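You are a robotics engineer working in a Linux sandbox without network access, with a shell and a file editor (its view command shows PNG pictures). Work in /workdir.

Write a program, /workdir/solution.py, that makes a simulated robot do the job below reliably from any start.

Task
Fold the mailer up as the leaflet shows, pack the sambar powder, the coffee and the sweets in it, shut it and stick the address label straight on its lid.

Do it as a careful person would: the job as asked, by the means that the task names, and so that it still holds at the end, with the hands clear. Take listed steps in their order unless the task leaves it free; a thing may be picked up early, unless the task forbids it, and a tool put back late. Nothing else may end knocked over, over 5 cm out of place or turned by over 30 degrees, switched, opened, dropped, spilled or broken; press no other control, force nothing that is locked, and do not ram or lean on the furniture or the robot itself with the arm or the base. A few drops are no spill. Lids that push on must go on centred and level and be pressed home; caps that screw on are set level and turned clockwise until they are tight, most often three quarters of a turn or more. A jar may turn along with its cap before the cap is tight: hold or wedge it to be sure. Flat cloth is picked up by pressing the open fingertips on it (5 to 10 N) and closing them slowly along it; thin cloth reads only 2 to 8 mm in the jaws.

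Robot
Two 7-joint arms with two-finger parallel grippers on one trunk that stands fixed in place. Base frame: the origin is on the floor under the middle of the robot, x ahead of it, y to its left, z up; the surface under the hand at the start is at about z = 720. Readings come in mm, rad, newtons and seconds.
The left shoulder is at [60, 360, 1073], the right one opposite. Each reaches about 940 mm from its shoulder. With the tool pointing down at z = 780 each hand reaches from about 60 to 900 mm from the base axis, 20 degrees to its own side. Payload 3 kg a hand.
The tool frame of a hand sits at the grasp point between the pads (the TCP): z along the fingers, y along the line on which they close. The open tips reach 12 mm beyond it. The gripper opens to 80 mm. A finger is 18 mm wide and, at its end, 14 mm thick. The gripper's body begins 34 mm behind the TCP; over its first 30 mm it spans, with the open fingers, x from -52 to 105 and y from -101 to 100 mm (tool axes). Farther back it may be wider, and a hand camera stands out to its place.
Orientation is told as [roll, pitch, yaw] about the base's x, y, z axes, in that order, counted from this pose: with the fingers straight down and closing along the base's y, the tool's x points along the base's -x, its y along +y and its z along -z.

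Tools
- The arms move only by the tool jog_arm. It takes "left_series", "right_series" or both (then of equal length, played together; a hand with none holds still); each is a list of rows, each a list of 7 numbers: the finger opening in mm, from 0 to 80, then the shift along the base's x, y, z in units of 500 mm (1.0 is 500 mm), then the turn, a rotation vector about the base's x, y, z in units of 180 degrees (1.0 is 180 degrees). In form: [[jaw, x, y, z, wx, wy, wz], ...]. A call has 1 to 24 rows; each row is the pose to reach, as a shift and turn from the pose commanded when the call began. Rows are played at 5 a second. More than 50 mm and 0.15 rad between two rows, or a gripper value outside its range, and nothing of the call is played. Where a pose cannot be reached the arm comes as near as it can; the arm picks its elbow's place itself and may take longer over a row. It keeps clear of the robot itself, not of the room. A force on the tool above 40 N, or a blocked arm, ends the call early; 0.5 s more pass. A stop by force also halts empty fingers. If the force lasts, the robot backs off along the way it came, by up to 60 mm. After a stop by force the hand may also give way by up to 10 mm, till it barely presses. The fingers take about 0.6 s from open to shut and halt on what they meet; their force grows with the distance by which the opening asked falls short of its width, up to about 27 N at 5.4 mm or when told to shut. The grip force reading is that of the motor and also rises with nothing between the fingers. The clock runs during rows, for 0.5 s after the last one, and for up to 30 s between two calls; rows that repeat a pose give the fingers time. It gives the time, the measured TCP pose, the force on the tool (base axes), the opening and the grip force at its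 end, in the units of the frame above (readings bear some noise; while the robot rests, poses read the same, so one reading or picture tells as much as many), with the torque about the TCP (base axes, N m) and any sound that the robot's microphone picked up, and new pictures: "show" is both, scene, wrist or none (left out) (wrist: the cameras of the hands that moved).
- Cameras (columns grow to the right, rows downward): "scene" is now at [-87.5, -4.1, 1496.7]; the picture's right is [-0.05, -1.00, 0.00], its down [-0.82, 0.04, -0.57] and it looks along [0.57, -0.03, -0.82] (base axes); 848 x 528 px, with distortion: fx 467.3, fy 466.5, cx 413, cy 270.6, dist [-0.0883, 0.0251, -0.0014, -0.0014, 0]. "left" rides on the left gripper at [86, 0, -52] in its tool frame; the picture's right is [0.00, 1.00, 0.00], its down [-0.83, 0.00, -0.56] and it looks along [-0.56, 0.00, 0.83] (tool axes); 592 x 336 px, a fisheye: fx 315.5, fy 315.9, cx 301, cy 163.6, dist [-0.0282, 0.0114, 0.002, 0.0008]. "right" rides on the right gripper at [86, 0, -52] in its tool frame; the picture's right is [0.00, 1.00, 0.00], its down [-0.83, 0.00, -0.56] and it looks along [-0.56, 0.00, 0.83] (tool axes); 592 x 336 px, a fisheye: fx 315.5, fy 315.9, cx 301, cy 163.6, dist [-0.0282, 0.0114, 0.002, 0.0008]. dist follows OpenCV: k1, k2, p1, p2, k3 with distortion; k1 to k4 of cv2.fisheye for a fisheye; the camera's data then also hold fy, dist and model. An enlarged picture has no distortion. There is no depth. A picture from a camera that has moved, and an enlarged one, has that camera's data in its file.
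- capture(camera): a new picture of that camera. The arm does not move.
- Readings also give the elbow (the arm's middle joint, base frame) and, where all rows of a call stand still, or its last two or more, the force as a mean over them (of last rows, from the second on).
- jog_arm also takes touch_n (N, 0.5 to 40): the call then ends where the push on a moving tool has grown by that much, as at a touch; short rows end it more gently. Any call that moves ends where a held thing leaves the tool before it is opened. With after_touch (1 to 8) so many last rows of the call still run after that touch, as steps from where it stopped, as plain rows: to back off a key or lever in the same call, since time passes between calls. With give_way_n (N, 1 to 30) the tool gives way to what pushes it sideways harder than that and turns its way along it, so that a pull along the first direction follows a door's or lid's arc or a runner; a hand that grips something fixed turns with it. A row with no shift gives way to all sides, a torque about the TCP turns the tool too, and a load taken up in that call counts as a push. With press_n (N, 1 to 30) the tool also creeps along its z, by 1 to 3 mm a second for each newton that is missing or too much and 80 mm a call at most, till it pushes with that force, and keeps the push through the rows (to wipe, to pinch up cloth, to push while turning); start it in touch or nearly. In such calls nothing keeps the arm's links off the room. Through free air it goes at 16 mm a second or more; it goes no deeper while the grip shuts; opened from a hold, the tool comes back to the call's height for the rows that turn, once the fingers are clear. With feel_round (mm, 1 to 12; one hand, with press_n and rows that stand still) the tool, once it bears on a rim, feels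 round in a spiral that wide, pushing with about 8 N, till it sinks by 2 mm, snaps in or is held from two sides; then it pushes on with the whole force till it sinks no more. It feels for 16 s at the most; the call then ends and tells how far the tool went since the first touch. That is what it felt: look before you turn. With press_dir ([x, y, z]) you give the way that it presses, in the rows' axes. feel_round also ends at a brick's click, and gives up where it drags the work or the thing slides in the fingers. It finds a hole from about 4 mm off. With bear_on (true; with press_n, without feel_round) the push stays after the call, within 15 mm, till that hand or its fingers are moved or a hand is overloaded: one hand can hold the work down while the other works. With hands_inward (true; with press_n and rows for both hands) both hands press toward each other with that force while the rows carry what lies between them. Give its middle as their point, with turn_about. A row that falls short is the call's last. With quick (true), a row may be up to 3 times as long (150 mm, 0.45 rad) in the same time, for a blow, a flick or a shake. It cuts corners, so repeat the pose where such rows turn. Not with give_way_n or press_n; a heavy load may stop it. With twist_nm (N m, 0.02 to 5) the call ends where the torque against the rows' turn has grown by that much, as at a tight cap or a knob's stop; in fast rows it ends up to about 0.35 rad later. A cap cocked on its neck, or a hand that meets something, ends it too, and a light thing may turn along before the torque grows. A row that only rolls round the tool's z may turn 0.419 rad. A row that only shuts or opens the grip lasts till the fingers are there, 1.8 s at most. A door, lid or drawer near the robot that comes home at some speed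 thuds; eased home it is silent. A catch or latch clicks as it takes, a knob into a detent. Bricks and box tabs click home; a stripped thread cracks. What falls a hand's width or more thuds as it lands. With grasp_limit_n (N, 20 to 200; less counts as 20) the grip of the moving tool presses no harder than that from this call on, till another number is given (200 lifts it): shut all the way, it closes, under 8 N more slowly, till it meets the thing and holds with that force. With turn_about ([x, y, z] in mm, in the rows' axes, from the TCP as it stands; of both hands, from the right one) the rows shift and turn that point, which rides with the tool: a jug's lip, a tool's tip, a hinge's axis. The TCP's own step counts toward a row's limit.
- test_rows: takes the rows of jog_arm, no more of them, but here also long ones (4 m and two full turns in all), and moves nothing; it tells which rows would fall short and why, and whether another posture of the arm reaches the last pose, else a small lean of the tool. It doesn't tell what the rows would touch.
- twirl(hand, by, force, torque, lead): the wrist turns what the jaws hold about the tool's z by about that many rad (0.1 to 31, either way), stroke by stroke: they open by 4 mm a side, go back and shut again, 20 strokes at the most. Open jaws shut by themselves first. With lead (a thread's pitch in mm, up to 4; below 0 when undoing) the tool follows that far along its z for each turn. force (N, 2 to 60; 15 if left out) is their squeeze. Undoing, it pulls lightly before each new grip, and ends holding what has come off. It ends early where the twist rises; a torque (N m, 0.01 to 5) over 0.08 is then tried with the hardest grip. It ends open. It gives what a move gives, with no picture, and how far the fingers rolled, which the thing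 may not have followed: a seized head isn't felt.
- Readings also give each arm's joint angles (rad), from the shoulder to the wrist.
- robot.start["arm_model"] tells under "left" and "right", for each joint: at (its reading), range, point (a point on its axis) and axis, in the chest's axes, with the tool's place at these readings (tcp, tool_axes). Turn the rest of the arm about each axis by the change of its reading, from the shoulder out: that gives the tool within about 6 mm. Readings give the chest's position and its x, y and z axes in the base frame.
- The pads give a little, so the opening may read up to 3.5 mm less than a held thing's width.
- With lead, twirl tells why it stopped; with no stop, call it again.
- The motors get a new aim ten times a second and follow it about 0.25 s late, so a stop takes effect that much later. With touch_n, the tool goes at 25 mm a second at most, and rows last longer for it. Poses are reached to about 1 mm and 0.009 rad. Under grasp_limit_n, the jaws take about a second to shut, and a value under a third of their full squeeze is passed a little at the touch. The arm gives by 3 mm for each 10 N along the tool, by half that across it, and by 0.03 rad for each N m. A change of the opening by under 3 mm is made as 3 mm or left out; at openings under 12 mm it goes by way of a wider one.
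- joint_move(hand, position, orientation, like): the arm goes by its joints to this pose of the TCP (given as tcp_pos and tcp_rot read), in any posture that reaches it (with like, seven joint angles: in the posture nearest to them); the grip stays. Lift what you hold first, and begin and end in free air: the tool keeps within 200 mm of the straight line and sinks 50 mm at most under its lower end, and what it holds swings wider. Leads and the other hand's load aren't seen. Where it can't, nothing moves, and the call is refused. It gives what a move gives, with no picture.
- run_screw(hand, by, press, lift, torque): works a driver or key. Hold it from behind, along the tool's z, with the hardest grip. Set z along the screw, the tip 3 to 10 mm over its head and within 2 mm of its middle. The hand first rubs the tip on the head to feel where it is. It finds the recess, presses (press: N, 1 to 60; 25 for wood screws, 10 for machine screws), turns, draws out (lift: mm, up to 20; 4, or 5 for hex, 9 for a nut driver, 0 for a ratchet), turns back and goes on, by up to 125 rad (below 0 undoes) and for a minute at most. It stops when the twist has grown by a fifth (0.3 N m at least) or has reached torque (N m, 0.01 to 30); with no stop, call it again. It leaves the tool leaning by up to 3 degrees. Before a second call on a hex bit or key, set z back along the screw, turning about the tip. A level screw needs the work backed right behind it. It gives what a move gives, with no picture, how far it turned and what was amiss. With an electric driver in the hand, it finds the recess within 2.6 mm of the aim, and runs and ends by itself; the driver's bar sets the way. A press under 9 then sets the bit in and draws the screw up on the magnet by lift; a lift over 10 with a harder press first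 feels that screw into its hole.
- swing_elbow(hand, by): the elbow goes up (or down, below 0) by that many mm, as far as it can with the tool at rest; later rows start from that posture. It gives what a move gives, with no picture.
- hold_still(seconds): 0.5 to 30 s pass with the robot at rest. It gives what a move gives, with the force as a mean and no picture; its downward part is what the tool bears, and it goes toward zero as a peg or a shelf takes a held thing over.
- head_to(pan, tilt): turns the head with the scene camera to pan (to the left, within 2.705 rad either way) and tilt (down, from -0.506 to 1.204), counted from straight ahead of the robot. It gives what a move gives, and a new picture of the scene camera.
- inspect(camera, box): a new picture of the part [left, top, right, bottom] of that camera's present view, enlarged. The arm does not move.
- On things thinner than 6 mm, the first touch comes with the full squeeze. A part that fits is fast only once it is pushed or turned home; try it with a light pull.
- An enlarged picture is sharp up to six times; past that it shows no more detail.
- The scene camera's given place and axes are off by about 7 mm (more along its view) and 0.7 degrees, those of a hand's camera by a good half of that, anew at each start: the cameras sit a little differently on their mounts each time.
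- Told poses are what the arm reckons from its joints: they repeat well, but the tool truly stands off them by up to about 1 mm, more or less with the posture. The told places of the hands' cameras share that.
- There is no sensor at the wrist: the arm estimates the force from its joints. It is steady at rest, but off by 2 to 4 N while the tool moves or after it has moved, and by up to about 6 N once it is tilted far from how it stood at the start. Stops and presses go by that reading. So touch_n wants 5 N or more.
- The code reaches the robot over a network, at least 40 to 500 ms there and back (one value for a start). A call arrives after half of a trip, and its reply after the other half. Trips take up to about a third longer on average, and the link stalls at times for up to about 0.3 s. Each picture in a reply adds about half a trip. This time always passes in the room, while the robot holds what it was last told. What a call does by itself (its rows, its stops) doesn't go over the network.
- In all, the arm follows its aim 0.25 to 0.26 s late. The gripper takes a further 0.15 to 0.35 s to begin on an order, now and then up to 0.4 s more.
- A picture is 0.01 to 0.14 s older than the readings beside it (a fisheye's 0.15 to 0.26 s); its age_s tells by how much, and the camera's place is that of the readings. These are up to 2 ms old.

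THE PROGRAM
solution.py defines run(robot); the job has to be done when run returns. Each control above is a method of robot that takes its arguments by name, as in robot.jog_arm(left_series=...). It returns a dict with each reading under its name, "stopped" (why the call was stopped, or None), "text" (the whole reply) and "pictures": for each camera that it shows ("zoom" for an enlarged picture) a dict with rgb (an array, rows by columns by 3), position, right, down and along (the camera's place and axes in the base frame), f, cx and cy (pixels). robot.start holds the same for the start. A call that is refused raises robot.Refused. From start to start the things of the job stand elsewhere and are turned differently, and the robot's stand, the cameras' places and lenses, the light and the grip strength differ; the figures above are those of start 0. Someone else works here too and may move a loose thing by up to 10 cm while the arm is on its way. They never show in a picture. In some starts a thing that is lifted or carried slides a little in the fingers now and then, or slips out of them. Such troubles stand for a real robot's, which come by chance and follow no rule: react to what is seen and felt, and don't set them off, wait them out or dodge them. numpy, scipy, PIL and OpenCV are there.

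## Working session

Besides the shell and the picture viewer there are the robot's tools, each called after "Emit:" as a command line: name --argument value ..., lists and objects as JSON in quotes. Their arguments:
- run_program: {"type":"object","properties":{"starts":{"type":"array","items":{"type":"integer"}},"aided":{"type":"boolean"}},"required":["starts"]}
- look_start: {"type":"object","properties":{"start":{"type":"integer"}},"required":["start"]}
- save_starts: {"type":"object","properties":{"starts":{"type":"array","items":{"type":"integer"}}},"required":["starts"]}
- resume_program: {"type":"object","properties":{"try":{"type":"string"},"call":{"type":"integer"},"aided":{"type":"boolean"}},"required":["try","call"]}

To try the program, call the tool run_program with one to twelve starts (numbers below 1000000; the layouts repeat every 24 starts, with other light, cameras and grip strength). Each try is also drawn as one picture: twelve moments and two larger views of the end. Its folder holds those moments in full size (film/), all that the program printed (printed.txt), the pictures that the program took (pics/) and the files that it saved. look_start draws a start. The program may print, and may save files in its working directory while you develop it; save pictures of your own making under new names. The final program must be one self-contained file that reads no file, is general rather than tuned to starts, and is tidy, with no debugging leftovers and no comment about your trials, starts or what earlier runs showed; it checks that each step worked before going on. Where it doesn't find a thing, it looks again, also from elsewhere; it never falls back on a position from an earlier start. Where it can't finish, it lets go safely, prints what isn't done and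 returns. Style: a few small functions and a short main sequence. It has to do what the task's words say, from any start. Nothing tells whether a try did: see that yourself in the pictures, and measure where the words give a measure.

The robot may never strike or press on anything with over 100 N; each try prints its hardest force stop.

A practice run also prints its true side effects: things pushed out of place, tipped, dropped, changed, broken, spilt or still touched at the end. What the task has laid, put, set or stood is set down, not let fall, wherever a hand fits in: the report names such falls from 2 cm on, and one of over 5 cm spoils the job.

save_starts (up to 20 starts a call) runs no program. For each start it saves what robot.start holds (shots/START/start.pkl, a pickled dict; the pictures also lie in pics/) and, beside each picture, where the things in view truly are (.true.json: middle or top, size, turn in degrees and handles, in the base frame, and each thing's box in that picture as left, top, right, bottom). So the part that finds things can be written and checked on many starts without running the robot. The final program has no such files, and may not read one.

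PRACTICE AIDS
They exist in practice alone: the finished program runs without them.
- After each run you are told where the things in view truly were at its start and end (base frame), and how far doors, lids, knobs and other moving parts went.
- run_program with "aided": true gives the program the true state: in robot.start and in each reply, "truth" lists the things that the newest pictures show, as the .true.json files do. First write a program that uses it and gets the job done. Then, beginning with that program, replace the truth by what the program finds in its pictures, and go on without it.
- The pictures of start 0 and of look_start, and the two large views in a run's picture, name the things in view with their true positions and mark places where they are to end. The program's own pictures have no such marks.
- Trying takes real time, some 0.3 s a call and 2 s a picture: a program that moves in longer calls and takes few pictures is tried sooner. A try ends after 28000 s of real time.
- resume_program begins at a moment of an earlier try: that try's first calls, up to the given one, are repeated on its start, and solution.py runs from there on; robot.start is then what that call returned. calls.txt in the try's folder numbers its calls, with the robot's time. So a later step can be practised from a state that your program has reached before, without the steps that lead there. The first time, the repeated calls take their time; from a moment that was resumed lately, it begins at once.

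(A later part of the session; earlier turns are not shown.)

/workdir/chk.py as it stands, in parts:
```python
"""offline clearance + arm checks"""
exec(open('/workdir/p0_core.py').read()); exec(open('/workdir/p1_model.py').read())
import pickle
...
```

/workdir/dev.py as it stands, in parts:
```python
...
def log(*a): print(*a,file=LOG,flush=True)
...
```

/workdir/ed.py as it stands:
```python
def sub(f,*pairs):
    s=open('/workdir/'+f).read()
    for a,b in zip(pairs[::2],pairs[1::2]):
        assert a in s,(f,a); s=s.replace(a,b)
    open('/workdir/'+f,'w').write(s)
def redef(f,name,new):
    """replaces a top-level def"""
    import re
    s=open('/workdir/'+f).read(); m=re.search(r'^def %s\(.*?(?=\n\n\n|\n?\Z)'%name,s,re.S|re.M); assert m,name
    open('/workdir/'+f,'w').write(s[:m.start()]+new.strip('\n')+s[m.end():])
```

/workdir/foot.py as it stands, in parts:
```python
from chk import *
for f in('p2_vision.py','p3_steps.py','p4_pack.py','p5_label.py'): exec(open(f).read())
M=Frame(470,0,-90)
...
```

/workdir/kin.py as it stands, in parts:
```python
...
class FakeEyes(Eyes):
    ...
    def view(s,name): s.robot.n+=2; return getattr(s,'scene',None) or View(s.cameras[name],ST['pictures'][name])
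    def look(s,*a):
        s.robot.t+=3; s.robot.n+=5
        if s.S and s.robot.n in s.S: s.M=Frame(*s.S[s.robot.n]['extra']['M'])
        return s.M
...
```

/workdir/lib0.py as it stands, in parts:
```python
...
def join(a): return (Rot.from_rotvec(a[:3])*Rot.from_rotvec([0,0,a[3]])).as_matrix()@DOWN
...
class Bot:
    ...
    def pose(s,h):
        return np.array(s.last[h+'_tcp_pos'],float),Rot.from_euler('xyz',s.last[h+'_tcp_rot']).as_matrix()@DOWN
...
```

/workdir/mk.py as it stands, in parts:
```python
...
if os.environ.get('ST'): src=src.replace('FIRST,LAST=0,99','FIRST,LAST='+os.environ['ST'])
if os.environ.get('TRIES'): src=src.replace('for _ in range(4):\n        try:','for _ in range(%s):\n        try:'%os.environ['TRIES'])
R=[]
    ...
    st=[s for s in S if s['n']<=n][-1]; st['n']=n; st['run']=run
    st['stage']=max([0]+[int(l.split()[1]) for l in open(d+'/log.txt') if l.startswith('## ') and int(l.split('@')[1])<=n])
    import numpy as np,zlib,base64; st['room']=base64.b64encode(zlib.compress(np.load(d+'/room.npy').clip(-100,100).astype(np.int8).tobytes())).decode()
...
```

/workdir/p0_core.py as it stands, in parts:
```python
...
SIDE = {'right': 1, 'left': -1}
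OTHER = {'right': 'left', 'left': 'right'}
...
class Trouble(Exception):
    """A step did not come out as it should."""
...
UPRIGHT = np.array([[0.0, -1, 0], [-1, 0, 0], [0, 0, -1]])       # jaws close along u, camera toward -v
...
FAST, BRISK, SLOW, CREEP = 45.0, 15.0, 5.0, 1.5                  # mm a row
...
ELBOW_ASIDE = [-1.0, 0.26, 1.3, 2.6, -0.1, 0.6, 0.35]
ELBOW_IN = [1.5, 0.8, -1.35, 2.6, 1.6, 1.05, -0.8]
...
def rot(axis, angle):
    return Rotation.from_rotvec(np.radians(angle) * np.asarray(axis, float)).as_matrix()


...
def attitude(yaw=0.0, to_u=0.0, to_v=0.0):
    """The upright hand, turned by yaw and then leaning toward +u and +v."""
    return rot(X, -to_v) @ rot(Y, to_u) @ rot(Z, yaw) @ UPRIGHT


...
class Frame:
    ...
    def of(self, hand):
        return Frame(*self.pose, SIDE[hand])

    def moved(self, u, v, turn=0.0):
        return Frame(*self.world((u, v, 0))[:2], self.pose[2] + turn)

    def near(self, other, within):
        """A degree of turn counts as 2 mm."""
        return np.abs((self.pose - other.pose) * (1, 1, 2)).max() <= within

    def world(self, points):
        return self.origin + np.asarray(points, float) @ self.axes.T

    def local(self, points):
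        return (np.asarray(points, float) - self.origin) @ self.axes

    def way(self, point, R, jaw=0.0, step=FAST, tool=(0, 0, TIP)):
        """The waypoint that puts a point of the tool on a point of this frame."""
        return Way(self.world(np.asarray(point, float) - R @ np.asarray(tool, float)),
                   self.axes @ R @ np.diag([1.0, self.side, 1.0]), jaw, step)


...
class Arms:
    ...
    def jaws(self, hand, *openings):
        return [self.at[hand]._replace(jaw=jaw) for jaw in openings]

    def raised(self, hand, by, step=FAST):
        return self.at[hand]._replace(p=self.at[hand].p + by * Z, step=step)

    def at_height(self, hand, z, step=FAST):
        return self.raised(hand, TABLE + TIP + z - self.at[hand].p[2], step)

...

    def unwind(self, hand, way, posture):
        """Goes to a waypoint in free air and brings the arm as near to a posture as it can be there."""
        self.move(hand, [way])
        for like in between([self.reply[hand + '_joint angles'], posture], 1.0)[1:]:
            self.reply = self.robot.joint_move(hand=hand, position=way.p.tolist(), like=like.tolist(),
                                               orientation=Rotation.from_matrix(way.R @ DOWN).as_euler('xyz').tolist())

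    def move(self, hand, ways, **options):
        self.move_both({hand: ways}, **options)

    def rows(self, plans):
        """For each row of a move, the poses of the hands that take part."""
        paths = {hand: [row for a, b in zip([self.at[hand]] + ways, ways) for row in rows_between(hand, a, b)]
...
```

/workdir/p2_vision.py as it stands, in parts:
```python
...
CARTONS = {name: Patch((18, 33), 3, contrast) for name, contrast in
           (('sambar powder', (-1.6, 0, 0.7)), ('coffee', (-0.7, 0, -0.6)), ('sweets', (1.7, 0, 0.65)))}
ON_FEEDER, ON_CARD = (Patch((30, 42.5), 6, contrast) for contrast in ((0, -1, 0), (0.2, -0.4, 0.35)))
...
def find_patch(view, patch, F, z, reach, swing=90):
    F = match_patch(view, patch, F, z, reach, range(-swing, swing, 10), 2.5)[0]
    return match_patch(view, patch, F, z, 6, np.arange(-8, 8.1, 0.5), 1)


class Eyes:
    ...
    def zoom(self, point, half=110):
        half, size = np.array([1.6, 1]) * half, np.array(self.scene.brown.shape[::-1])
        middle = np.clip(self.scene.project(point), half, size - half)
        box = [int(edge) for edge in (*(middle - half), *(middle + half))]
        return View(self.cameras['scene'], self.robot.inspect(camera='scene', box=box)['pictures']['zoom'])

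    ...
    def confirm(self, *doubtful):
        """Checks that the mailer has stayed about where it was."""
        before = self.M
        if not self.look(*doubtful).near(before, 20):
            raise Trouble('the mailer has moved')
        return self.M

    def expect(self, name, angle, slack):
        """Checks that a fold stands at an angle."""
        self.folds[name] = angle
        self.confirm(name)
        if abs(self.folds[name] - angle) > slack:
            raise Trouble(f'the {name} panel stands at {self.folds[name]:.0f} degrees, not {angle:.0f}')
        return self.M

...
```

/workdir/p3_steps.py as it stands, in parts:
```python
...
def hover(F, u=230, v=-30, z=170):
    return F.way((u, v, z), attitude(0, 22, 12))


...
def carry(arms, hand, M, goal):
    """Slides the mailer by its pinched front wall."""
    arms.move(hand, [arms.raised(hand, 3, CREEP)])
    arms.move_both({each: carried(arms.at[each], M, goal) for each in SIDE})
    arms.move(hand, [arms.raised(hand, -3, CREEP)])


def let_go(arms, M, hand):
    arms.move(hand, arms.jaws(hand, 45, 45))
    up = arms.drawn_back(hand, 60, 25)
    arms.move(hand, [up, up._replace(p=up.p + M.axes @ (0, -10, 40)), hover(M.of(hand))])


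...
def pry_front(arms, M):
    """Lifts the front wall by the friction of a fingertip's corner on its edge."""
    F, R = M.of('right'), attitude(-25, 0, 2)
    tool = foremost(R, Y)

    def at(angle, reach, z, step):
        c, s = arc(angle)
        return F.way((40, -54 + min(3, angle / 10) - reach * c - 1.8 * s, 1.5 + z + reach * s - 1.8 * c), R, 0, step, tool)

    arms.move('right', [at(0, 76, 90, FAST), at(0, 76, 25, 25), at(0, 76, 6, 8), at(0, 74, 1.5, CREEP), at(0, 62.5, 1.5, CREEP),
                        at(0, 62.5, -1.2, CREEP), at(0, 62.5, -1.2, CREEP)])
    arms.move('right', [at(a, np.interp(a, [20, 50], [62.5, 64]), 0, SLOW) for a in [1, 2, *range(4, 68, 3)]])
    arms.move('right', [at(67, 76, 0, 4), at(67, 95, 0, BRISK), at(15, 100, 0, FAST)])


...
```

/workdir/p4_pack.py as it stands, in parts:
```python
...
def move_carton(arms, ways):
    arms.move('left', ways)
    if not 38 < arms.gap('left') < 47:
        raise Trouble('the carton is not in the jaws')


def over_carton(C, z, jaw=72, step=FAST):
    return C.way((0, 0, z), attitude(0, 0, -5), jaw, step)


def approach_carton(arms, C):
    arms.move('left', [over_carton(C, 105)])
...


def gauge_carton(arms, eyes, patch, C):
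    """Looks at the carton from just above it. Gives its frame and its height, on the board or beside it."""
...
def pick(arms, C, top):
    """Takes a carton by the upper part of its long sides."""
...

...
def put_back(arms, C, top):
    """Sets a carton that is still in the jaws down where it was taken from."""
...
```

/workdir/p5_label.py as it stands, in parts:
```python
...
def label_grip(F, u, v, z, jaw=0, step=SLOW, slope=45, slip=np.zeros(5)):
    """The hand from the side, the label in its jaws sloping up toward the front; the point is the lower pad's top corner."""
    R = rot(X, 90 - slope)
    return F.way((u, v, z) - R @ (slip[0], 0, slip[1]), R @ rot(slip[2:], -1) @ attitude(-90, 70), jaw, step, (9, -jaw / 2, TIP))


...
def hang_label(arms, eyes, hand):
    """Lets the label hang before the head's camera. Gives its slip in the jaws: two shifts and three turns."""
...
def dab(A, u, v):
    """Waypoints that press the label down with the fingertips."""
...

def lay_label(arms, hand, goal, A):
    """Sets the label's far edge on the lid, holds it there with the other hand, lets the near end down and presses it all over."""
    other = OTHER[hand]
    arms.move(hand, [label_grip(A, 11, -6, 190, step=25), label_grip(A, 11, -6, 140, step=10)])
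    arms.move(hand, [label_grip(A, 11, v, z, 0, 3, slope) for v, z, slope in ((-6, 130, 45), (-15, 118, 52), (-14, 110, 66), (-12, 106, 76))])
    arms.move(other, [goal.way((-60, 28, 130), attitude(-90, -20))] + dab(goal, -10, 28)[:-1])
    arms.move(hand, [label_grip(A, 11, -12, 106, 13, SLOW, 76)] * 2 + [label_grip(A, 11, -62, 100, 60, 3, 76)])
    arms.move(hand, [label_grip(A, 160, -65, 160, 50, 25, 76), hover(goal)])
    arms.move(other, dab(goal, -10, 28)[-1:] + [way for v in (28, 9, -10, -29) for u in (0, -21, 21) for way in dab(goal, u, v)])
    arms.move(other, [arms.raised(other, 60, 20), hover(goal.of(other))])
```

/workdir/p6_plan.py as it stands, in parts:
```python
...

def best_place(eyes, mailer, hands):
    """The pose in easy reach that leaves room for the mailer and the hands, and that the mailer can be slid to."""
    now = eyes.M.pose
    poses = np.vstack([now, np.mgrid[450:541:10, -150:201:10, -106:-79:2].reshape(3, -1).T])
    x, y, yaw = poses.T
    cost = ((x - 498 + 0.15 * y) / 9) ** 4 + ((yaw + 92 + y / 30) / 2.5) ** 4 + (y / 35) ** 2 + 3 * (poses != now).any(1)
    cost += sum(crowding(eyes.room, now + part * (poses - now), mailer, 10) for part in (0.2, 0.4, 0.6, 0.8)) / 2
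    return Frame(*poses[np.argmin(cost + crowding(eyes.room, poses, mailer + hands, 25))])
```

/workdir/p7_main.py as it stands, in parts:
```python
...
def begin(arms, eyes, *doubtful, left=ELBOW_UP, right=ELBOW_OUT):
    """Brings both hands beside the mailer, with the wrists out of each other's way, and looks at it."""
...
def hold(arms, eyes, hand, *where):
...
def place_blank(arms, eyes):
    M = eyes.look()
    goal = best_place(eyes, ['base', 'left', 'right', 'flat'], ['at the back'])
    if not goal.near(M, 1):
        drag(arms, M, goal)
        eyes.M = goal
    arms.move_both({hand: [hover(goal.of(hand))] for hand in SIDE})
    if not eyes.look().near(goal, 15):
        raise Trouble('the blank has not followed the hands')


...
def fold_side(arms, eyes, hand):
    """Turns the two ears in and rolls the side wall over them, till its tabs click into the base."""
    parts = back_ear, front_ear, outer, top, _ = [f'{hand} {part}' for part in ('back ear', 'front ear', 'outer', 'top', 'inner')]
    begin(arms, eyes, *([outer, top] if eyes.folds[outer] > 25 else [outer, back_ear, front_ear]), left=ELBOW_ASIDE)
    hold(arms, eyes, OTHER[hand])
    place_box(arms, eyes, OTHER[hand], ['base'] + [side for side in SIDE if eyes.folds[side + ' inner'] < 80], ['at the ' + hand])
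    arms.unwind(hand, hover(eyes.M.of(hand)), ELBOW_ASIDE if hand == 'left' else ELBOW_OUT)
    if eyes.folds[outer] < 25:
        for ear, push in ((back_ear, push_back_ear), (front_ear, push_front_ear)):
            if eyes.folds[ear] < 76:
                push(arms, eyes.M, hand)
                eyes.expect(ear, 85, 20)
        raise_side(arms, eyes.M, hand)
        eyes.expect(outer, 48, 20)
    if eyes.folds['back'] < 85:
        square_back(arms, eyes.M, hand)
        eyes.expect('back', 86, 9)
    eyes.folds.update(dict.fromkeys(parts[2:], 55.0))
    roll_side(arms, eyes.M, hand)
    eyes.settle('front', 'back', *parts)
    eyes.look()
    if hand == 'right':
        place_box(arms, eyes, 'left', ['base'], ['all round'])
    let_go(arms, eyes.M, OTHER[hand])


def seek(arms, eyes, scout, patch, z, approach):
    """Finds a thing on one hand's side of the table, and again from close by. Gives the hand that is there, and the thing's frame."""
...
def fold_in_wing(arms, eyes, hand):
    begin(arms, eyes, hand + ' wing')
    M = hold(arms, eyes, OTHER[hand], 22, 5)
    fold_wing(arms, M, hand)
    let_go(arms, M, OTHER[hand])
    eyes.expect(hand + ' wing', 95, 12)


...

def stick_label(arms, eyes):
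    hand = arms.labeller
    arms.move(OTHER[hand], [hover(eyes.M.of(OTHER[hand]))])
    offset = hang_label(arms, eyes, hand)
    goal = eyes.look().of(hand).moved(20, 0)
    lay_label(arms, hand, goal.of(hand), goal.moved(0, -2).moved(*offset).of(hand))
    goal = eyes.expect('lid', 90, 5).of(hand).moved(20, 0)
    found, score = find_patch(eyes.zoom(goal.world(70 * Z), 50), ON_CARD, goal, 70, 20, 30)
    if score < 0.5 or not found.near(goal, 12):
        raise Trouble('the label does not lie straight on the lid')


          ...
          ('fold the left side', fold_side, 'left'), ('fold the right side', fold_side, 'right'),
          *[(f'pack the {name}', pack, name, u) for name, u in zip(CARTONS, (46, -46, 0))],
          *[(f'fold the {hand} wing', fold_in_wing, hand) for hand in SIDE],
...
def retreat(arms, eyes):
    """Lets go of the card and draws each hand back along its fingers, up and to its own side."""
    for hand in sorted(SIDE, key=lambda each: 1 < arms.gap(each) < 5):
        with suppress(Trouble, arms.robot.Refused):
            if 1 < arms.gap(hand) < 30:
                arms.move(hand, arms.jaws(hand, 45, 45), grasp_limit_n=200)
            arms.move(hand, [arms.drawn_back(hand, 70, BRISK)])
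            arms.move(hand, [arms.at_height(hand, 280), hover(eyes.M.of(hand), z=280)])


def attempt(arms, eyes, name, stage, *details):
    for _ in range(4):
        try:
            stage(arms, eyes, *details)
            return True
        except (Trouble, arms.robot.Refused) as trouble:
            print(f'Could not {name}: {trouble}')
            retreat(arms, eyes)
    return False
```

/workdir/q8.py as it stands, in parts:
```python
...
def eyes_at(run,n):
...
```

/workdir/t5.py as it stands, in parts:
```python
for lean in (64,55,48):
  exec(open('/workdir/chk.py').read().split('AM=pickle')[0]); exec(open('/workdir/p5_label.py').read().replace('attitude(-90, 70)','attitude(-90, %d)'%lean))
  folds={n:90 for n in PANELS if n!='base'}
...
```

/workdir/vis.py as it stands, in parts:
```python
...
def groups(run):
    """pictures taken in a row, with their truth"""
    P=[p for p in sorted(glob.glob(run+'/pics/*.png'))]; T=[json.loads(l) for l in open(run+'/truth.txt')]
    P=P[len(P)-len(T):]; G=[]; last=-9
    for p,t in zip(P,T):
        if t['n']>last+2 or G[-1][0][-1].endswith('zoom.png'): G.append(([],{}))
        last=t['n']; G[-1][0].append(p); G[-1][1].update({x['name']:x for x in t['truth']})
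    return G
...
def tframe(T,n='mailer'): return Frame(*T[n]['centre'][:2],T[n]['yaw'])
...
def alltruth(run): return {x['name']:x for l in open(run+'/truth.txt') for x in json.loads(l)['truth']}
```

View /workdir/v/a.png

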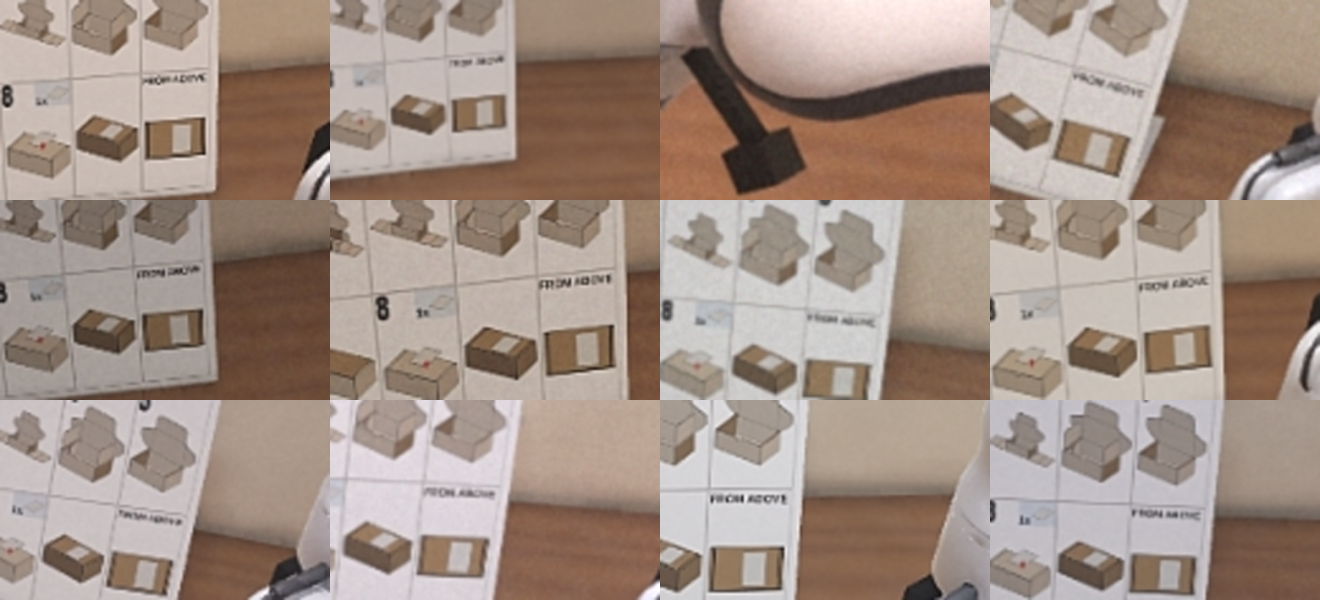

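```bash
cd /workdir && cat kin.py | head -120; for f in k9 k10 k12; do echo "--- $f"; cat $f.py; done; cat fake.py
```

```text
"""kinematic stand-in for the robot: min-norm IK along the rows"""
import vis
from vis import *
import pickle
ST=pickle.load(open('/workdir/shots/5/start.pkl','rb')); AM={h:{k:np.array(v,float) for k,v in m.items()} for h,m in ST['arm_model'].items() if h in SIDE}
I3=np.eye(3)
def skew(a): return np.array([[0,-a[2],a[1]],[a[2],0,-a[0]],[-a[1],a[0],0]])
for m in AM.values():
    m['axis']/=np.linalg.norm(m['axis'],axis=1,keepdims=True); m['K']=np.array([skew(a) for a in m['axis']]); m['K2']=m['K']@m['K']
def fk(hand,q):
    m=AM[hand]; d=np.asarray(q)-m['at']; Q=I3+np.sin(d)[:,None,None]*m['K']+(1-np.cos(d))[:,None,None]*m['K2']
    R=I3; t=np.array([0,0,1073.]); A=np.empty((7,3)); P=np.empty((7,3))
    for i in range(7):
        A[i]=R@m['axis'][i]; P[i]=R@m['point'][i]+t; R=R@Q[i]; t=P[i]-R@m['point'][i]
    tcp=R@m['tcp']+t; r=tcp-P
    J=np.vstack([(A[:,[1,2,0]]*r[:,[2,0,1]]-A[:,[2,0,1]]*r[:,[1,2,0]]).T/1000,A.T*PAR['wr']])
    return tcp,R@m['tool_axes'].T,J,P
PAR=dict(wr=0.3,lam=1e-4,k=0.0,W=np.ones(7))
def ik(hand,p0,R0,q,n=25):
    rg=AM[hand]['range']; q=np.array(q,float)
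    for i in range(n):
        p,R,J,P=fk(hand,q); D=R0@R.T; e=np.r_[(p0-p)/1000,PAR['wr']*0.5*np.array([D[2,1]-D[1,2],D[0,2]-D[2,0],D[1,0]-D[0,1]])]
        if np.linalg.norm(e)<2e-4: break
        W=PAR['W'].copy()
        for _ in range(2):
            dq=W*(J.T@np.linalg.solve((J*W)@J.T+PAR['lam']*np.eye(6),e)); out=((q<=rg[:,0])&(dq<0))|((q>=rg[:,1])&(dq>0))
            if not out.any(): break
            W[out]=0
        q=np.clip(q+dq*min(1,0.1/np.abs(dq).max()),rg[:,0],rg[:,1])
    return q,np.linalg.norm(e)*1000,P
class Bot:
    class Refused(Exception): pass
    def __init__(s,st):
        s.start=ST; s.r=dict(ST); s.r['text']='click'; s.t=0; s.held=2.7; s.n=st['n']; s.q={h:np.array(st['q'][h]) for h in SIDE}; s.rows=[]; s.calls={}; s.swings=[]
        s.arms=Arms(s); s.arms.at={h:Way(np.array(st[h][0]),np.array(st[h][1]),st[h][2],FAST) for h in SIDE}; s.w=dict(s.arms.at); s.P={h:fk(h,s.q[h])[3] for h in SIDE}
    def out(s):
        s.r=dict(s.r); s.r['t']=s.t; s.n+=1; s.calls[s.n]=dict(s.q)
        for h in SIDE: s.r[h+'_elbow']=s.P[h][3]; s.r[h+'_joint angles']=s.q[h]
        return s.r
    def jog_arm(s,**kw):
        if 'grasp_limit_n' in kw: s.held=43.5 if kw['grasp_limit_n']==20 else 2.7
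        H=[h for h in SIDE if h+'_series' in kw]; at=dict(s.w); n=len(kw[H[0]+'_series'])
        import sys; f=sys._getframe(1)
        while f.f_code.co_name in('play','move','move_both','move_carton'): f=f.f_back
        if f.f_code.co_name.startswith('hold_'): s.held=10 if 'side' in f.f_code.co_name else 2.7
        for i in range(n):
            for h in H:
                a=np.array(kw[h+'_series'][i]); w=s.w[h]=Way(at[h].p+500*a[1:4],Rotation.from_rotvec(a[4:]*np.pi).as_matrix()@at[h].R,a[0],0)
                q0=s.q[h]; s.q[h],e,s.P[h]=ik(h,w.p,w.R,q0); s.r[h+'_finger_gap']=max(s.held,a[0])
                s.rows.append(dict(step=f.f_code.co_name,n=s.n+1,hand=h,q=s.q[h],dq=np.abs(s.q[h]-q0).max(),e=e,P=dict(s.P),w=dict(s.w),Q=dict(s.q),**({'M':s.eyes.M} if hasattr(s,'eyes') else {})))
        s.t+=n*0.2+0.7; return s.out()
    def hold_still(s,seconds): s.t+=seconds; return s.out()
    def capture(s,**kw): s.t+=0.2; return s.out()
    def inspect(s,**kw): r=s.capture(); r['pictures']['zoom']=r['pictures']['scene']; return r
    def slide(s,h,score,n=150):
        for _ in range(n):
            N=np.linalg.svd(fk(h,s.q[h])[2])[2][-1]; C=[ik(h,s.w[h].p,s.w[h].R,s.q[h]+d*N) for d in(0,0.05,-0.05)]
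            k=min(range(3),key=lambda k:score(C[k][0],C[k][2]))
            if k==0: break
            s.q[h],_,s.P[h]=C[k]
    def swing_elbow(s,hand,by):
        z=s.P[hand][3][2]+by; s.slide(hand,lambda q,P:abs(P[3][2]-z)); s.t+=2; return s.out()
    def joint_move(s,hand,position,orientation,like):
        w=s.w[hand]=Way(np.array(position),Rotation.from_euler('xyz',orientation).as_matrix()@DOWN,0,0)
        q0=s.q[hand]; s.q[hand],e,s.P[hand]=ik(hand,w.p,w.R,like,100); s.slide(hand,lambda q,P:np.linalg.norm(q-like)); s.t+=1+np.abs(q0-s.q[hand]).max()
        if hasattr(s,'eyes'):
            for q in np.linspace(q0,s.q[hand],9):
                B,r=body(hand,q,0,SIDE[hand]); B=s.eyes.M.of(hand).local(B); near=(B[:,1]>-10-r)&(B[:,1]<90+r)&(B[:,2]-r<245)
                s.swings.append((min((B[:,2]-r).min()-80,np.min(np.r_[99,(B[:,0]-r-np.where(B[:,2]-r<165,143,90))[near]])),s.n,hand))
        return s.out()
class FakeEyes(Eyes):
    S=None
    def __init__(s,bot,x,room):
        n=bot.n; Eyes.__init__(s,bot); bot.n=n; s.M=Frame(*x['M']); s.folds=dict(x['folds']); s.room=room; bot.eyes=s
    def view(s,name): s.robot.n+=2; return getattr(s,'scene',None) or View(s.cameras[name],ST['pictures'][name])
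    def look(s,*a):
        s.robot.t+=3; s.robot.n+=5
        if s.S and s.robot.n in s.S: s.M=Frame(*s.S[s.robot.n]['extra']['M'])
        return s.M
def states(run): return {s['n']:s for s in map(json.loads,open(run+'/states.txt'))}
def seg(a,b,n): return np.linspace(a,b,n)
_HP=np.array([(0,y,-55) for y in np.linspace(-80,80,7)]+[(0,y,-78) for y in np.linspace(-65,65,5)]+[(-36,0,-62),(91,0,-67),(55,0,-70)]+[(0,0,z) for z in(-120,-150,-180,-210,-240)],float)
_HR=np.r_[[22]*7,[31]*5,19,20,12,44,44,45,45,45]
NAMES=['palm']*12+['block','cam','cam']+['l7']*5+['fing']*2+['l6']*4+['bulge']*4+['fore']*5
def body(hand,q,jaw,sg=1):
    p,R,J,P=fk(hand,q); A=J[3:].T/PAR['wr']; W=P[5]; side=sg*A[5]; up=A[4]*np.sign(A[4]@(P[3]-W))
    pts=np.vstack([_HP@R.T+p,[p+s*(jaw/2+7)*R[:,1] for s in(-1,1)],seg(W,W+80*side,4),seg(W+80*side+40*up,W+70*side+200*up,4),seg(W+210*up,W+384*up,5)])
    return pts,np.r_[_HR,12,12,[62]*4,[42]*4,[65]*5]
def apart(q,jaws,sg=1):
    (a,ra),(b,rb)=(body(h,q[h],jaws[h],sg*SIDE[h]) for h in SIDE); D=np.linalg.norm(a[:,None]-b,axis=2)-ra[:,None]-rb; i,j=np.unravel_index(D.argmin(),D.shape)
    return D.min(),NAMES[i],NAMES[j]
_UP=np.isin(list(PANELS),carried_by('lid'))[MARKS[:,0].astype(int)]
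def lid_cloud(angles): return np.vstack([placed(Frame(0,0,0),panel_poses({'back':a}),MARKS[_UP][::2])[0]-[0,0,720] for a in angles])
SWEEP,STAND=lid_cloud(range(70,147,4)),lid_cloud((70,80,90,97))
def self_gap(h,q):
    B,r=body(h,q,0,SIDE[h]); P=fk(h,q)[3]; col=np.vstack([seg(P[0],P[0]-330*Z,7),seg(P[0],P[0]+0.4*(P[2]-P[0]),3)])
    return (np.linalg.norm(B[:27,None]-col,axis=2)-r[:27,None]).min()
def flags(rows,wall=520,gap=0,M=None):
    F={}
    def flag(r,tag,v,worse=max):
        k=r['step']+'.'+r['hand'][0]+':'+tag; F[k]=worse(F.get(k,v),v)
    for r in rows:
        q=r['q']; rg=AM[r['hand']]['range']
        if q[3]>2.97: flag(r,'near',q[3])
        if q[3]>2.6 and self_gap(r['hand'],q)<160: flag(r,'body',self_gap(r['hand'],q),min)
        if q[3]<0.75: flag(r,'far',q[3],min)
        for j in(0,2,4):
            if q[j]>rg[j,1]-0.1 or q[j]<rg[j,0]+0.1: flag(r,f'q{j+1}',abs(q[j]))
        if r['dq']>0.5: flag(r,'dq',r['dq'])
        if np.linalg.norm(r['w']['left'].p-r['w']['right'].p)<400:
            a,i,j=apart(r['Q'],{h:r['w'][h].jaw for h in SIDE})
            if a<gap-4*(i[0]+j[0] in('pp','bc','cb')): flag(r,f'{i}-{j}',a,min)
        if r['hand']=='left' and r['P']['left'][3][1]>max(wall,r['w']['left'].p[1]+40): flag(r,'wall',r['P']['left'][3][1])
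        if r['P'][r['hand']][3][2]<960: flag(r,'elz',r['P'][r['hand']][3][2],min)
        if M and r['step'] not in('drag','place_blank','fold_front','pry_front','crease_front','lift_back','shut_lid','stick_label','label','peel_label') and not(r['step']=='seek' and r['hand']=='right'):
            sw=r['step'] in('swing_back','crease_back'); h='left' if sw else r['hand']; B,rr=body(h,r['Q'][h],0,SIDE[h]); k=np.r_[17:20,22:len(B)]
            d=(np.linalg.norm(r.get('M',M).local(B[k])[:,None]-(SWEEP if sw else STAND),axis=2)-rr[k,None]).min()
            if d<(-12 if r['step']=='roll_side' else 10): flag(r,'lid-arm',d,min)
        if r['e']>2: flag(r,'ERR',r['e']); break
    return F
--- k9
from kin import *
def self_gap(h,q):
    B,r=body(h,q,0,SIDE[h]); P=fk(h,q)[3]; col=np.vstack([seg(P[0],P[0]-330*Z,7),seg(P[0],P[0]+0.4*(P[2]-P[0]),3)])
    return (np.linalg.norm(B[:27,None]-col,axis=2)-r[:27,None]).min()
if __name__=='__main__':
  for r,n in (('085_start34',217),('085_start34',220),('084_start28',70),('083_start27',517),('083_start27',505),('083_start27',506),('083_start27',502),('084_start28',71)):
    q=np.array(states('runs/'+r)[n]['q']['right']); print(r,n,round(self_gap('right',q)))
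  for d in sorted(glob.glob('runs/08[45]*')):
    S=states(d); G=sorted((round(self_gap(h,np.array(s['q'][h]))),n,h[0]) for n,s in S.items() for h in SIDE); print(d[5:],G[:5])
--- k10
from kin import *
import chk
def cloud(j):
    P=[np.mgrid[lo[0]:hi[0]:5j,lo[1]:hi[1]:21j,lo[2]:hi[2]:4j].reshape(3,-1).T for B in chk.BOX.values() for lo,hi in B]
    P+=[[(x,s*(j/2+y+ (y>0)*0.31*(12.4-z)),z) for x in(-9,9) for s in(-1,1) for y in(0,13.5) for z in (12.4,0,-15,-34)]]
    P+=[[(*(48*arc(a)),z) for a in range(0,360,30) for z in range(-260,-99,20)]]
    return np.vstack(P)
M=Frame(495,0,-92)
for n in (3,4,5,9,11):
    b=fresh({h:hover(M.of(h)) for h in SIDE},{'left':UP,'right':OUT}); e=FakeEyes(b,{'M':M.pose,'folds':dict.fromkeys(PANELS,0)},None)
    vis.place_box=lambda *a:None
    STAGES[n][1](b.arms,e,*STAGES[n][2:])
    P=np.vstack([M.local(cloud(w.jaw)@w.R.T+w.p) for r in b.rows for w in [r['w'][r['hand']]]])
    print(STAGES[n][0])
    US=range(-380,-139,20) if n==4 else range(140,381,20)
    print('     '+' '.join(f'{abs(u):3d}' for u in US))
    for v in range(320,-161,-40):
        row=[P[(abs(P[:,0]-u)<=10)&(abs(P[:,1]-v)<=20),2].min(initial=999) for u in US]
        if min(row)<(50 if n==4 else 90): print(f'{v:4d} '+' '.join(f'{z:3.0f}' if z<100 else '  .' for z in row))
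--- k12
from kin import *
import k6
b0=vis.begin
for nm,post in (('OUT',OUT),('ASIDE',HALF),('UP',UP),('IN',ELBOW_IN)):
    vis.begin=lambda a,e,*d,**k:b0(a,e,*d,right=post)
    print(nm)
    for pose in ((490,-80,-90),(500,-110,-86),(520,-100,-92),(500,-20,-92),(490,40,-94),(460,160,-100)):
        F=k6.job((2,pose))[1]; print('  ',pose,' '.join(f'{k}={v:.3g}' for k,v in F.items()).replace('_front',''))
"""dry run of the stages with perfect eyes: checks row limits, sums time"""
from vis import *
import pickle
class R:
    class Refused(Exception): pass
    def __init__(s):
        s.start=pickle.load(open('/workdir/shots/5/start.pkl','rb')); s.r=dict(s.start); s.r['text']='click'; s.t=0; s.held=2.7; s.n=0
    def out(s): s.r=dict(s.r); s.r['t']=s.t; s.n+=1; return s.r
    def jog_arm(s,**kw):
        n=0
        if 'grasp_limit_n' in kw: s.held=43.5 if kw['grasp_limit_n']==20 else 2.7
        for h in('left','right'):
            if h+'_series' in kw:
                A=np.array([[0]*7]+kw[h+'_series']); n=len(A)-1; assert n<=24
                assert np.linalg.norm(np.diff(A[:,1:4],axis=0),axis=1).max()*500<=50
                Q=Rotation.from_rotvec(A[:,4:]*np.pi); assert (Q[1:]*Q[:-1].inv()).magnitude().max()<=0.15
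                s.r[h+'_finger_gap']=max(s.held,A[-1,0])
        s.t+=n*0.2+0.7; return s.out()
    def hold_still(s,seconds): s.t+=seconds; return s.out()
    def capture(s,**kw): s.t+=0.2; return s.out()
    def inspect(s,**kw): r=s.capture(); r['pictures']['zoom']=r['pictures']['scene']; return r
    joint_move=head_to=swing_elbow=capture
class E(Eyes):
    def look(s,*a): s.robot.t+=3; s.robot.n+=4; return s.M
import vis; vis.find_patch=lambda view,patch,F,*a:(F,0.9)
r=R(); arms=Arms(r); eyes=E(r); eyes.M=Frame(489,-22,-83); eyes.room=np.load('runs/069_start29/room.npy')
for st in STAGES[1:]: print(st[0],attempt(arms,eyes,*st),round(r.t),r.n)
retreat(arms,eyes)
```

```bash
cd /workdir && export OMP_NUM_THREADS=1 && cat > q19.py <<'E'
"""final true places of goods and label in the box frame"""
from vis import *
import sys
for d in sorted(sum((glob.glob(f'runs/{a}*') for a in sys.argv[1:]),[])):
    T=alltruth(d); M=tframe(T)
    print(d[5:],' | '.join(f"{n[:3]} {' '.join(f'{x:.0f}' for x in M.local(T[n]['centre']))} y{(T[n]['yaw']-M.pose[2]+45)%90-45:.0f} t{T[n]['tilt']}" for n in (*CARTONS,'address label') if n in T),'lid',T['mailer lid']['now'])
E
python3 q19.py 083_start24 084 085_start5[036]
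python3 - <<'E'
from ed import *
sub('p5_label.py','attitude(-90, 70)','attitude(-90, 58)')
redef('p5_label.py','lay_label','''
def lay_label(arms, hand, A, slip):
    """Sets the label's far edge on the lid, holds it there with the other hand, lets the near end down and presses it all over."""
    def at(v, z, slope, jaw=0, step=3, u=11):
        return label_grip(A, u, v, z, jaw, step, slope, slip)

    other = OTHER[hand]
    arms.move(hand, [at(-3, 190, 55, step=25), at(-3, 148, 55, step=10), at(-3, 137, 55), at(-20, 118, 62), at(-20.5, 107, 76)])
    arms.move(other, [A.way((-60, 28, 130), attitude(-90, -20))] + dab(A, -10, 28)[:-1])
    arms.move(hand, [at(-20.5, 107, 76, 13)] * 2 + [at(-70, 101, 76, 60)])
    arms.move(hand, [at(-72, 160, 76, 50, 25, 160), hover(A)])
    arms.move(other, dab(A, -10, 28)[-1:] + [way for v in (28, 9, -10, -29) for u in (0, -21, 21) for way in dab(A, u, v)])
    arms.move(other, [arms.raised(other, 60, 20), hover(A.of(other))])
''')
redef('p7_main.py','stick_label','''
def stick_label(arms, eyes):
    hand = arms.labeller
    arms.move(OTHER[hand], [hover(eyes.M.of(OTHER[hand]))])
    lay_label(arms, hand, eyes.look().moved(18, 0).of(hand), hang_label(arms, eyes, hand))
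    goal = eyes.expect('lid', 90, 5).moved(18, 0)
    found, score = find_patch(eyes.zoom(goal.world(70 * Z), 50), ON_CARD, goal, 70, 20, 30)
    if score < 0.5 or not found.near(goal, 10):
        raise Trouble('the label does not lie straight on the lid')
''')
sub('p3_steps.py','min(3, angle / 10)','min(4, angle / 3)','at(0, 74, 1.5, CREEP), at(0, 62.5, 1.5, CREEP)','at(0, 74, 1, CREEP), at(0, 62.5, 1, CREEP)','-1.2, CREEP','-1.8, CREEP')
sub('p0_core.py','''        """Goes to a waypoint in free air and brings the arm as near to a posture as it can be there."""
        self.move(hand, [way])
        for like''','''        """Goes by the joints to a waypoint in free air, with the arm as near to a posture as it can be there."""
        for like''',""".as_euler('xyz').tolist())
""",""".as_euler('xyz').tolist())
            self.at[hand] = way._replace(jaw=self.at[hand].jaw)

    def unwind(self, hand, way, posture):
        self.move(hand, [way])
        self.swing(hand, way, posture)
""")
s=open('p0_core.py').read().replace('def unwind(self, hand, way, posture):\n        """Goes','def swing(self, hand, way, posture):\n        """Goes'); open('p0_core.py','w').write(s)
sub('p7_main.py','''hover(eyes.M.of(hand), z=280)])
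''','''hover(eyes.M.of(hand), z=280)])
        with suppress(arms.robot.Refused):
            arms.swing(hand, hover(eyes.M.of(hand), z=280), ELBOW_ASIDE)
''','for _ in range(4):','for _ in range(5):')
sub('mk.py',"'for _ in range(4):","'for _ in range(5):")
redef('p7_main.py','place_box','''
def place_box(arms, eyes, holder, goal):
    if not goal.near(eyes.M, 1):
        carry(arms, holder, eyes.M, goal)
        eyes.M = goal
        eyes.confirm()
    return eyes.M
''')
sub('p7_main.py',"""    place_box(arms, eyes, OTHER[hand], ['base'] + [side for side in SIDE if eyes.folds[side + ' inner'] < 80], ['at the ' + hand])
""","""    flaps = [side for side in SIDE if eyes.folds[side + ' inner'] < 80]
    place_box(arms, eyes, OTHER[hand], best_place(eyes, flaps, 'at the ' + hand))
""","place_box(arms, eyes, 'left', ['base'], ['all round'])","place_box(arms, eyes, 'left', best_place(eyes, [], 'all round'))",
"best_place(eyes, ['base', 'left', 'right', 'flat'], ['at the back'])","best_place(eyes, ['left', 'right', 'flat'], 'at the back')",
"""    M = hold(arms, eyes, OTHER[hand], 22, 5)
""","""    hold(arms, eyes, OTHER[hand], 22, 5)
    M = place_box(arms, eyes, OTHER[hand], best_place(eyes, [], 'all round'))
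""")
sub('p6_plan.py','def best_place(eyes, mailer, hands):','def best_place(eyes, flaps, hands):','    now = eyes.M.pose\n',"    now, mailer = eyes.M.pose, ['base'] + flaps\n",'mailer + hands, 25','mailer + [hands], 25')
redef('p7_main.py','pack','''
def make_way(arms, eyes, C):
    """Slides the box away from a carton that lies too near it for the hand."""
    spot = eyes.M.local(C.origin)[:2]
    away = spot.clip((-93, -54), (93, 54)) - spot
    if 0 < np.linalg.norm(away) < 95:
        arms.move('left', [hover(eyes.M.of('left'))])
        M = hold(arms, eyes, 'right')
        let_go(arms, place_box(arms, eyes, 'right', M.moved(*away * (105 / np.linalg.norm(away) - 1))), 'right')
        arms.move('right', [hover(eyes.M, 330)])
        approach_carton(arms, C)


def pack(arms, eyes, patch, u):
    arms.move('right', [hover(begin(arms, eyes, left=ELBOW_IN), 330)])
    _, C = seek(arms, eyes, 'left', patch, 27, approach_carton)
    make_way(arms, eyes, C)
    M, (C, top) = eyes.M, gauge_carton(arms, eyes, patch, C)
    try:
        pick(arms, C, top)
        put(arms, M, u)
    except Trouble:
        put_back(arms, C, top)
        arms.move('left', [arms.at_height('left', 120, 25), hover(M.of('left')), over_place(M, u, 120, 48)], grasp_limit_n=200)
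    found, score = find_patch(eyes.view('left'), patch, M.moved(u, 0), 21, 40, 40)
    arms.move('left', [M.way((0.9 * u, -40, 150), UPRIGHT), hover(M.of('left'))])
    if score < 0.5:
        raise Trouble('the carton has not come into the box')
''')
sub('p7_main.py',"*[(f'pack the {name}', pack, name, u) for name, u in zip(CARTONS, (46, -46, 0))]","*[(f'pack the {name}', pack, CARTONS[name], u) for name, u in zip(CARTONS, (46, -46, 0))]")
redef('p4_pack.py','put','''
def over_place(M, u, z, jaw, step=FAST, inward=0.1):
    """The hand is wider than the box, so it leans away from the near wall."""
    return M.way(((1 - inward) * u, 1, z), rot(Y, -17 * np.sign(u)) @ attitude(0, 0, -5), jaw, step)


def put(arms, M, u):
    """Brings the carton round to the front of the box, lifts it over the wall and sets it down inside."""
    z = 19 if u else 29
    move_carton(arms, [over_carton(M.moved(*spot), height, 0, 30) for *spot, height in
                       ((-220, -40, 46), (-125, -104, 46), (0.9 * u, -104, 94), (0.9 * u, 1, 94), (0.9 * u, 1, 50))])
    move_carton(arms, [over_place(M, u, z + 14, 0), over_place(M, u, z, 0, 3, 0)])
    arms.move('left', arms.jaws('left', 48, 48))
    arms.move('left', [over_place(M, u, z + 22, 48, 4, 0.05), over_place(M, u, 120, 48, 25)], grasp_limit_n=200)
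''')
sub('p7_main.py','    found, score = find_patch(eyes.view(\'left\'), patch, M.moved(u, 0), 21, 40, 40)','    score = find_patch(eyes.view(\'left\'), patch, M.moved(u, 0), 21, 40, 40)[1]')
E
cat > q20.py <<'E'
from q8 import *
import re
for r in sys.argv[1:]:
    run='runs/'+r.replace('/','_start'); L=open(run+'/log.txt').read(); o=r
    for n,u in zip([int(a) for a in re.findall(r'\[(\d+)\] \w+ z21',L)],(46,-46,0)):
        e=eyes_at(r,n); o+=' | '+' '.join(f"{find_patch(e.V[0],p,e.M.moved(u,0),21,40,40)[1]:.2f}" for p in CARTONS.values())
    print(o)
E
python3 q20.py 083/24 084/25 084/28 084/30 084/31 085/35 085/50 085/53 085/56; cat k6.py; sed -n '120,200p' kin.py
```

```text
083_start24 sam 50 -9 12 y1 t0 | cof -47 -9 12 y2 t0 | swe 1 -8 12 y-1 t0 | add 20 -5 70 y1 t3 lid 87.8
084_start25 sam 50 -1 12 y-2 t0 | cof -47 0 12 y1 t0 | swe 1 -8 12 y0 t0 | add 20 -3 70 y0 t3 lid 87.2
084_start28 sam 48 -5 12 y0 t0 | cof -47 -12 12 y1 t0 | swe 1 -4 12 y1 t0 | add 20 -3 70 y2 t2 lid 88.1
084_start30 sam 48 -1 12 y0 t0 | cof -48 -1 12 y0 t0 | swe -0 -1 12 y0 t0 | add 20 -5 70 y0 t3 lid 87.2
084_start31 sam 44 -11 12 y1 t0 | cof -49 -9 12 y-1 t0 | swe -4 -12 12 y0 t0 | add 22 -4 70 y0 t2 lid 88.6
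085_start50 sam 47 -1 12 y0 t0 | cof -50 -1 12 y0 t0 | swe -1 -1 12 y0 t0 | add 19 -5 70 y-1 t3 lid 87.5
085_start53 sam 49 -0 12 y-1 t0 | cof -47 -1 12 y1 t0 | swe 1 -0 12 y1 t0 | add 19 -4 70 y0 t3 lid 87.2
085_start56 sam 47 -1 12 y0 t0 | cof -49 -2 12 y0 t0 | swe 0 -5 12 y0 t0 | add 21 -1 70 y1 t3 lid 85.9
083/24 | 0.81 0.36 0.07 | 0.22 0.63 0.06 | 0.41 0.30 0.72
084/25 | 0.90 0.41 0.06 | 0.31 0.83 0.05 | 0.43 0.34 0.78
084/28 | 0.82 0.37 0.05 | 0.18 0.63 0.04 | 0.41 0.32 0.85
084/30 | 0.83 0.40 0.05 | 0.26 0.65 0.05 | 0.45 0.40 0.85
084/31 | 0.84 0.41 0.06 | 0.17 0.72 0.06 | 0.46 0.40 0.84
085/35 | 0.92 0.47 0.05 | 0.32 0.81 0.06 | 0.44 0.36 0.86
085/50 | 0.82 0.40 0.06 | 0.23 0.66 0.05 | 0.41 0.36 0.83
085/53 | 0.83 0.38 0.06 | 0.29 0.67 0.06 | 0.41 0.35 0.87
085/56 | 0.84 0.47 0.06 | 0.20 0.69 0.04 | 0.48 0.38 0.78
"""map of box poses that work for a stage: k6.py stage..."""
from kin import *
from multiprocessing import Pool
import sys
def code(F):
    F={k:v for k,v in F.items() if not k.startswith('crease_front') or 'ERR' in k or 'body' in k}
    k=' '.join(F)
    for c,t in (('E','ERR'),('B','body'),('C','-'),('5',':q'),('W','wall'),('N','near'),('F','far'),('d','dq'),('z','elz'),('.','')):
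        if t in k: return c
def job(a):
    n,pose=a; M=Frame(*pose)
    b=fresh({h:hover(M.of(h)) for h in SIDE},{'left':UP,'right':OUT}); e=FakeEyes(b,{'M':pose,'folds':dict.fromkeys(PANELS,0)},None)
    vis.place_box=lambda *a:None
    if n==13: b.arms.move('right',[label_grip(M.moved(250,0),11,-6,190,step=25)]); b.rows=[]; stick_label(b.arms,M.moved(20,-3))
    else: STAGES[n][1](b.arms,e,*STAGES[n][2:])
    F=flags(b.rows,575+max(0,M.pose[1]+50),M=M); return code(F),F
XS,YS,WS=(440,465,490,515,540),(200,150,100,50,0,-50,-100,-150),(-78,-88,-98,-108)
if __name__=='__main__':
  print(WS,YS)
  for n in map(int,sys.argv[1:]):
    A=[(n,(x,y,w)) for x in XS for w in WS for y in YS]; O=Pool(2).map(job,A)
    R=np.array([o[0] for o in O]).reshape(len(XS),len(WS),len(YS)); print(STAGES[n][0],summary([o[1] for o in O]))
    for x,row in zip(XS,R): print(x,'  '.join(''.join(c) for c in row))
    return F
def fresh(ways,likes):
    st={'n':0,'q':likes,**{h:[w.p,w.R,w.jaw] for h,w in ways.items()}}; b=Bot(st)
    for h,w in ways.items(): b.joint_move(h,w.p,Rotation.from_matrix(w.R@DOWN).as_euler('xyz'),np.array(likes[h],float))
    b.swing_elbow_=b.swing_elbow; b.arms.reply=b.r
    return b
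def summary(Fs):
    K={}
    for F in Fs:
        for k,v in F.items(): K.setdefault(k,[]).append(v)
    return f'{sum(map(bool,Fs))}/{len(Fs)} '+' '.join(f'{k}x{len(v)}({max(v,key=abs):.3g})' for k,v in sorted(K.items(),key=lambda kv:-len(kv[1]))[:6])
OUT=ELBOW_OUT; UP=[0.3,0,0,2.6,0.5,0.6,0]; IN=[1.3,0.4,-1.1,2.6,1.2,0.8,-0.8]; HALF=ELBOW_ASIDE
rng=np.random.default_rng(1)
POSES=[Frame(*p) for p in rng.uniform((430,-130,-112),(520,130,-75),(16,3))]
```

```bash
cd /workdir && export OMP_NUM_THREADS=1 && cat > q21.py <<'E'
from vis import *
import sys,re
for d in sorted(sum((glob.glob(f'runs/{a}*') for a in sys.argv[1:]),[])):
    T={}; last=''; print(d[5:],re.findall(r'## (9|1\d) .*@(\d+)',open(d+'/log.txt').read())); o=[]
    for l in map(json.loads,open(d+'/truth.txt')):
        N={x['name']:x for x in l['truth']}; T.update(N)
        if 'mailer' in N and 'mailer lid' in N and all(n in N for n in CARTONS) and abs(tframe(T).local(T['sweets']['centre'])[0])<50:
            M=tframe(T); s=' '.join(f"{M.local(T[n]['centre'])[1]/2:.0f}".replace('-0','0') for n in CARTONS)+f" L{T['mailer lid']['now']:.0f} T{T['mailer tuck flap']['now']:.0f} B{T['mailer back wall']['now']:.0f} F{T['mailer front wall']['now']:.0f}"
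            if s!=last: o.append(f"[{l['n']}] {s}"); last=s
    print('; '.join(o))
E
python3 q21.py 083_start24 084_start28 085_start56
```

```text
083_start24 [('9', '361'), ('10', '390'), ('11', '418'), ('12', '438'), ('13', '461'), ('14', '483')]
[360] -3 -3 -2 L0 T1 B89 F90; [474] -4 -4 -4 L88 T92 B90 F90; [483] -4 -4 -4 L88 T92 B91 F89
084_start28 [('9', '419'), ('10', '448'), ('11', '476'), ('12', '497'), ('13', '520'), ('14', '542')]
[418] 0 -4 0 L1 T1 B89 F90; [533] -2 -6 -2 L88 T92 B90 F90; [542] -2 -6 -2 L88 T92 B91 F90
085_start56 [('9', '433'), ('10', '462'), ('11', '490'), ('12', '510'), ('13', '533'), ('14', '555')]
[432] 1 1 -1 L-0 T1 B89 F90; [546] -1 0 -2 L86 T94 B91 F89
```

```bash
cd /workdir && export OMP_NUM_THREADS=1 && cat > q21.py <<'E'
from vis import *
import sys,re
for d in sorted(sum((glob.glob(f'runs/{a}*') for a in sys.argv[1:]),[])):
    T={}; last=''; n0=int(re.findall(r'## 12 .*@(\d+)',open(d+'/log.txt').read())[0]); o=[]
    for l in map(json.loads,open(d+'/truth.txt')):
        N={x['name']:x for x in l['truth']}; T.update(N)
        if 'mailer lid' in N and l['n']>n0 and N['mailer lid']['now']>30:
            s=f"L{T['mailer lid']['now']:.1f}+B{T['mailer back wall']['now']:.1f} top{T['mailer lid']['foot_top_z'][1]-720:.0f}"
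            if s!=last: o.append(f"[{l['n']-n0}] {s}"); last=s
    print(d[5:],'; '.join(o))
E
python3 q21.py 083_start24 084 085_start5[036]; grep -E 'z21' runs/083_start24/log.txt runs/084_start28/log.txt;  python3 - <<'E'
from q8 import *
import re
for r in ('083/24','084/28','084/25','085/56'):
    run='runs/'+r.replace('/','_start'); L=open(run+'/log.txt').read(); o=r
    for n in [int(a) for a in re.findall(r'\[(\d+)\] \w+ z21',L)]:
        e=eyes_at(r,n); o+=' | '+' '.join(f"{e.M.local(e.T[c]['centre'])[:2].round()}" for c in CARTONS if c in e.T and abs(e.M.local(e.T[c]['centre'])[0])<90)
    print(o)
E
```

```text
runs/083_start24/log.txt:   [304] sambar z21 0.73 err(-0.4 -1.2 0.1) top21
runs/083_start24/log.txt:   [332] coffee z21 0.52 err(-0.1 -0.8 1.2) top21
runs/083_start24/log.txt:   [360] sweets z21 0.55 err(0.4 0.7 -0.8) top21
runs/084_start28/log.txt:   [354] sambar z21 0.76 err(-0.5 -1.9 0.6) top21
runs/084_start28/log.txt:   [386] coffee z21 0.46 err(-0.8 -1.7 -0.1) top21
runs/084_start28/log.txt:   [418] sweets z21 0.74 err(-1.2 -2.0 0.4) top21
083/24 | [47. -7.] | [47. -6.] [-46.  -6.] | [47. -7.] [-46.  -6.] [ 0. -5.]
084/28 | [48. -2.] | [47. -2.] [-47.  -8.] | [47. -2.] [-47.  -8.] [-0. -1.]
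084/25 | [49.  0.] | [48.  0.] [-49.   1.] | [48.  0.] [-48.   1.] [-0. -7.]
085/56 | [47.  2.] | [47.  1.] [-49.   1.] | [47.  1.] [-49.   1.] [-0. -2.]Traceback (most recent call last):
  File "/workdir/q21.py", line 8, in <module>
    s=f"L{T['mailer lid']['now']:.1f}+B{T['mailer back wall']['now']:.1f} top{T['mailer lid']['foot_top_z'][1]-720:.0f}"
                                                                              ~~~~~~~~~~~~~~~^^^^^^^^^^^^^^
KeyError: 'foot_top_z'
```

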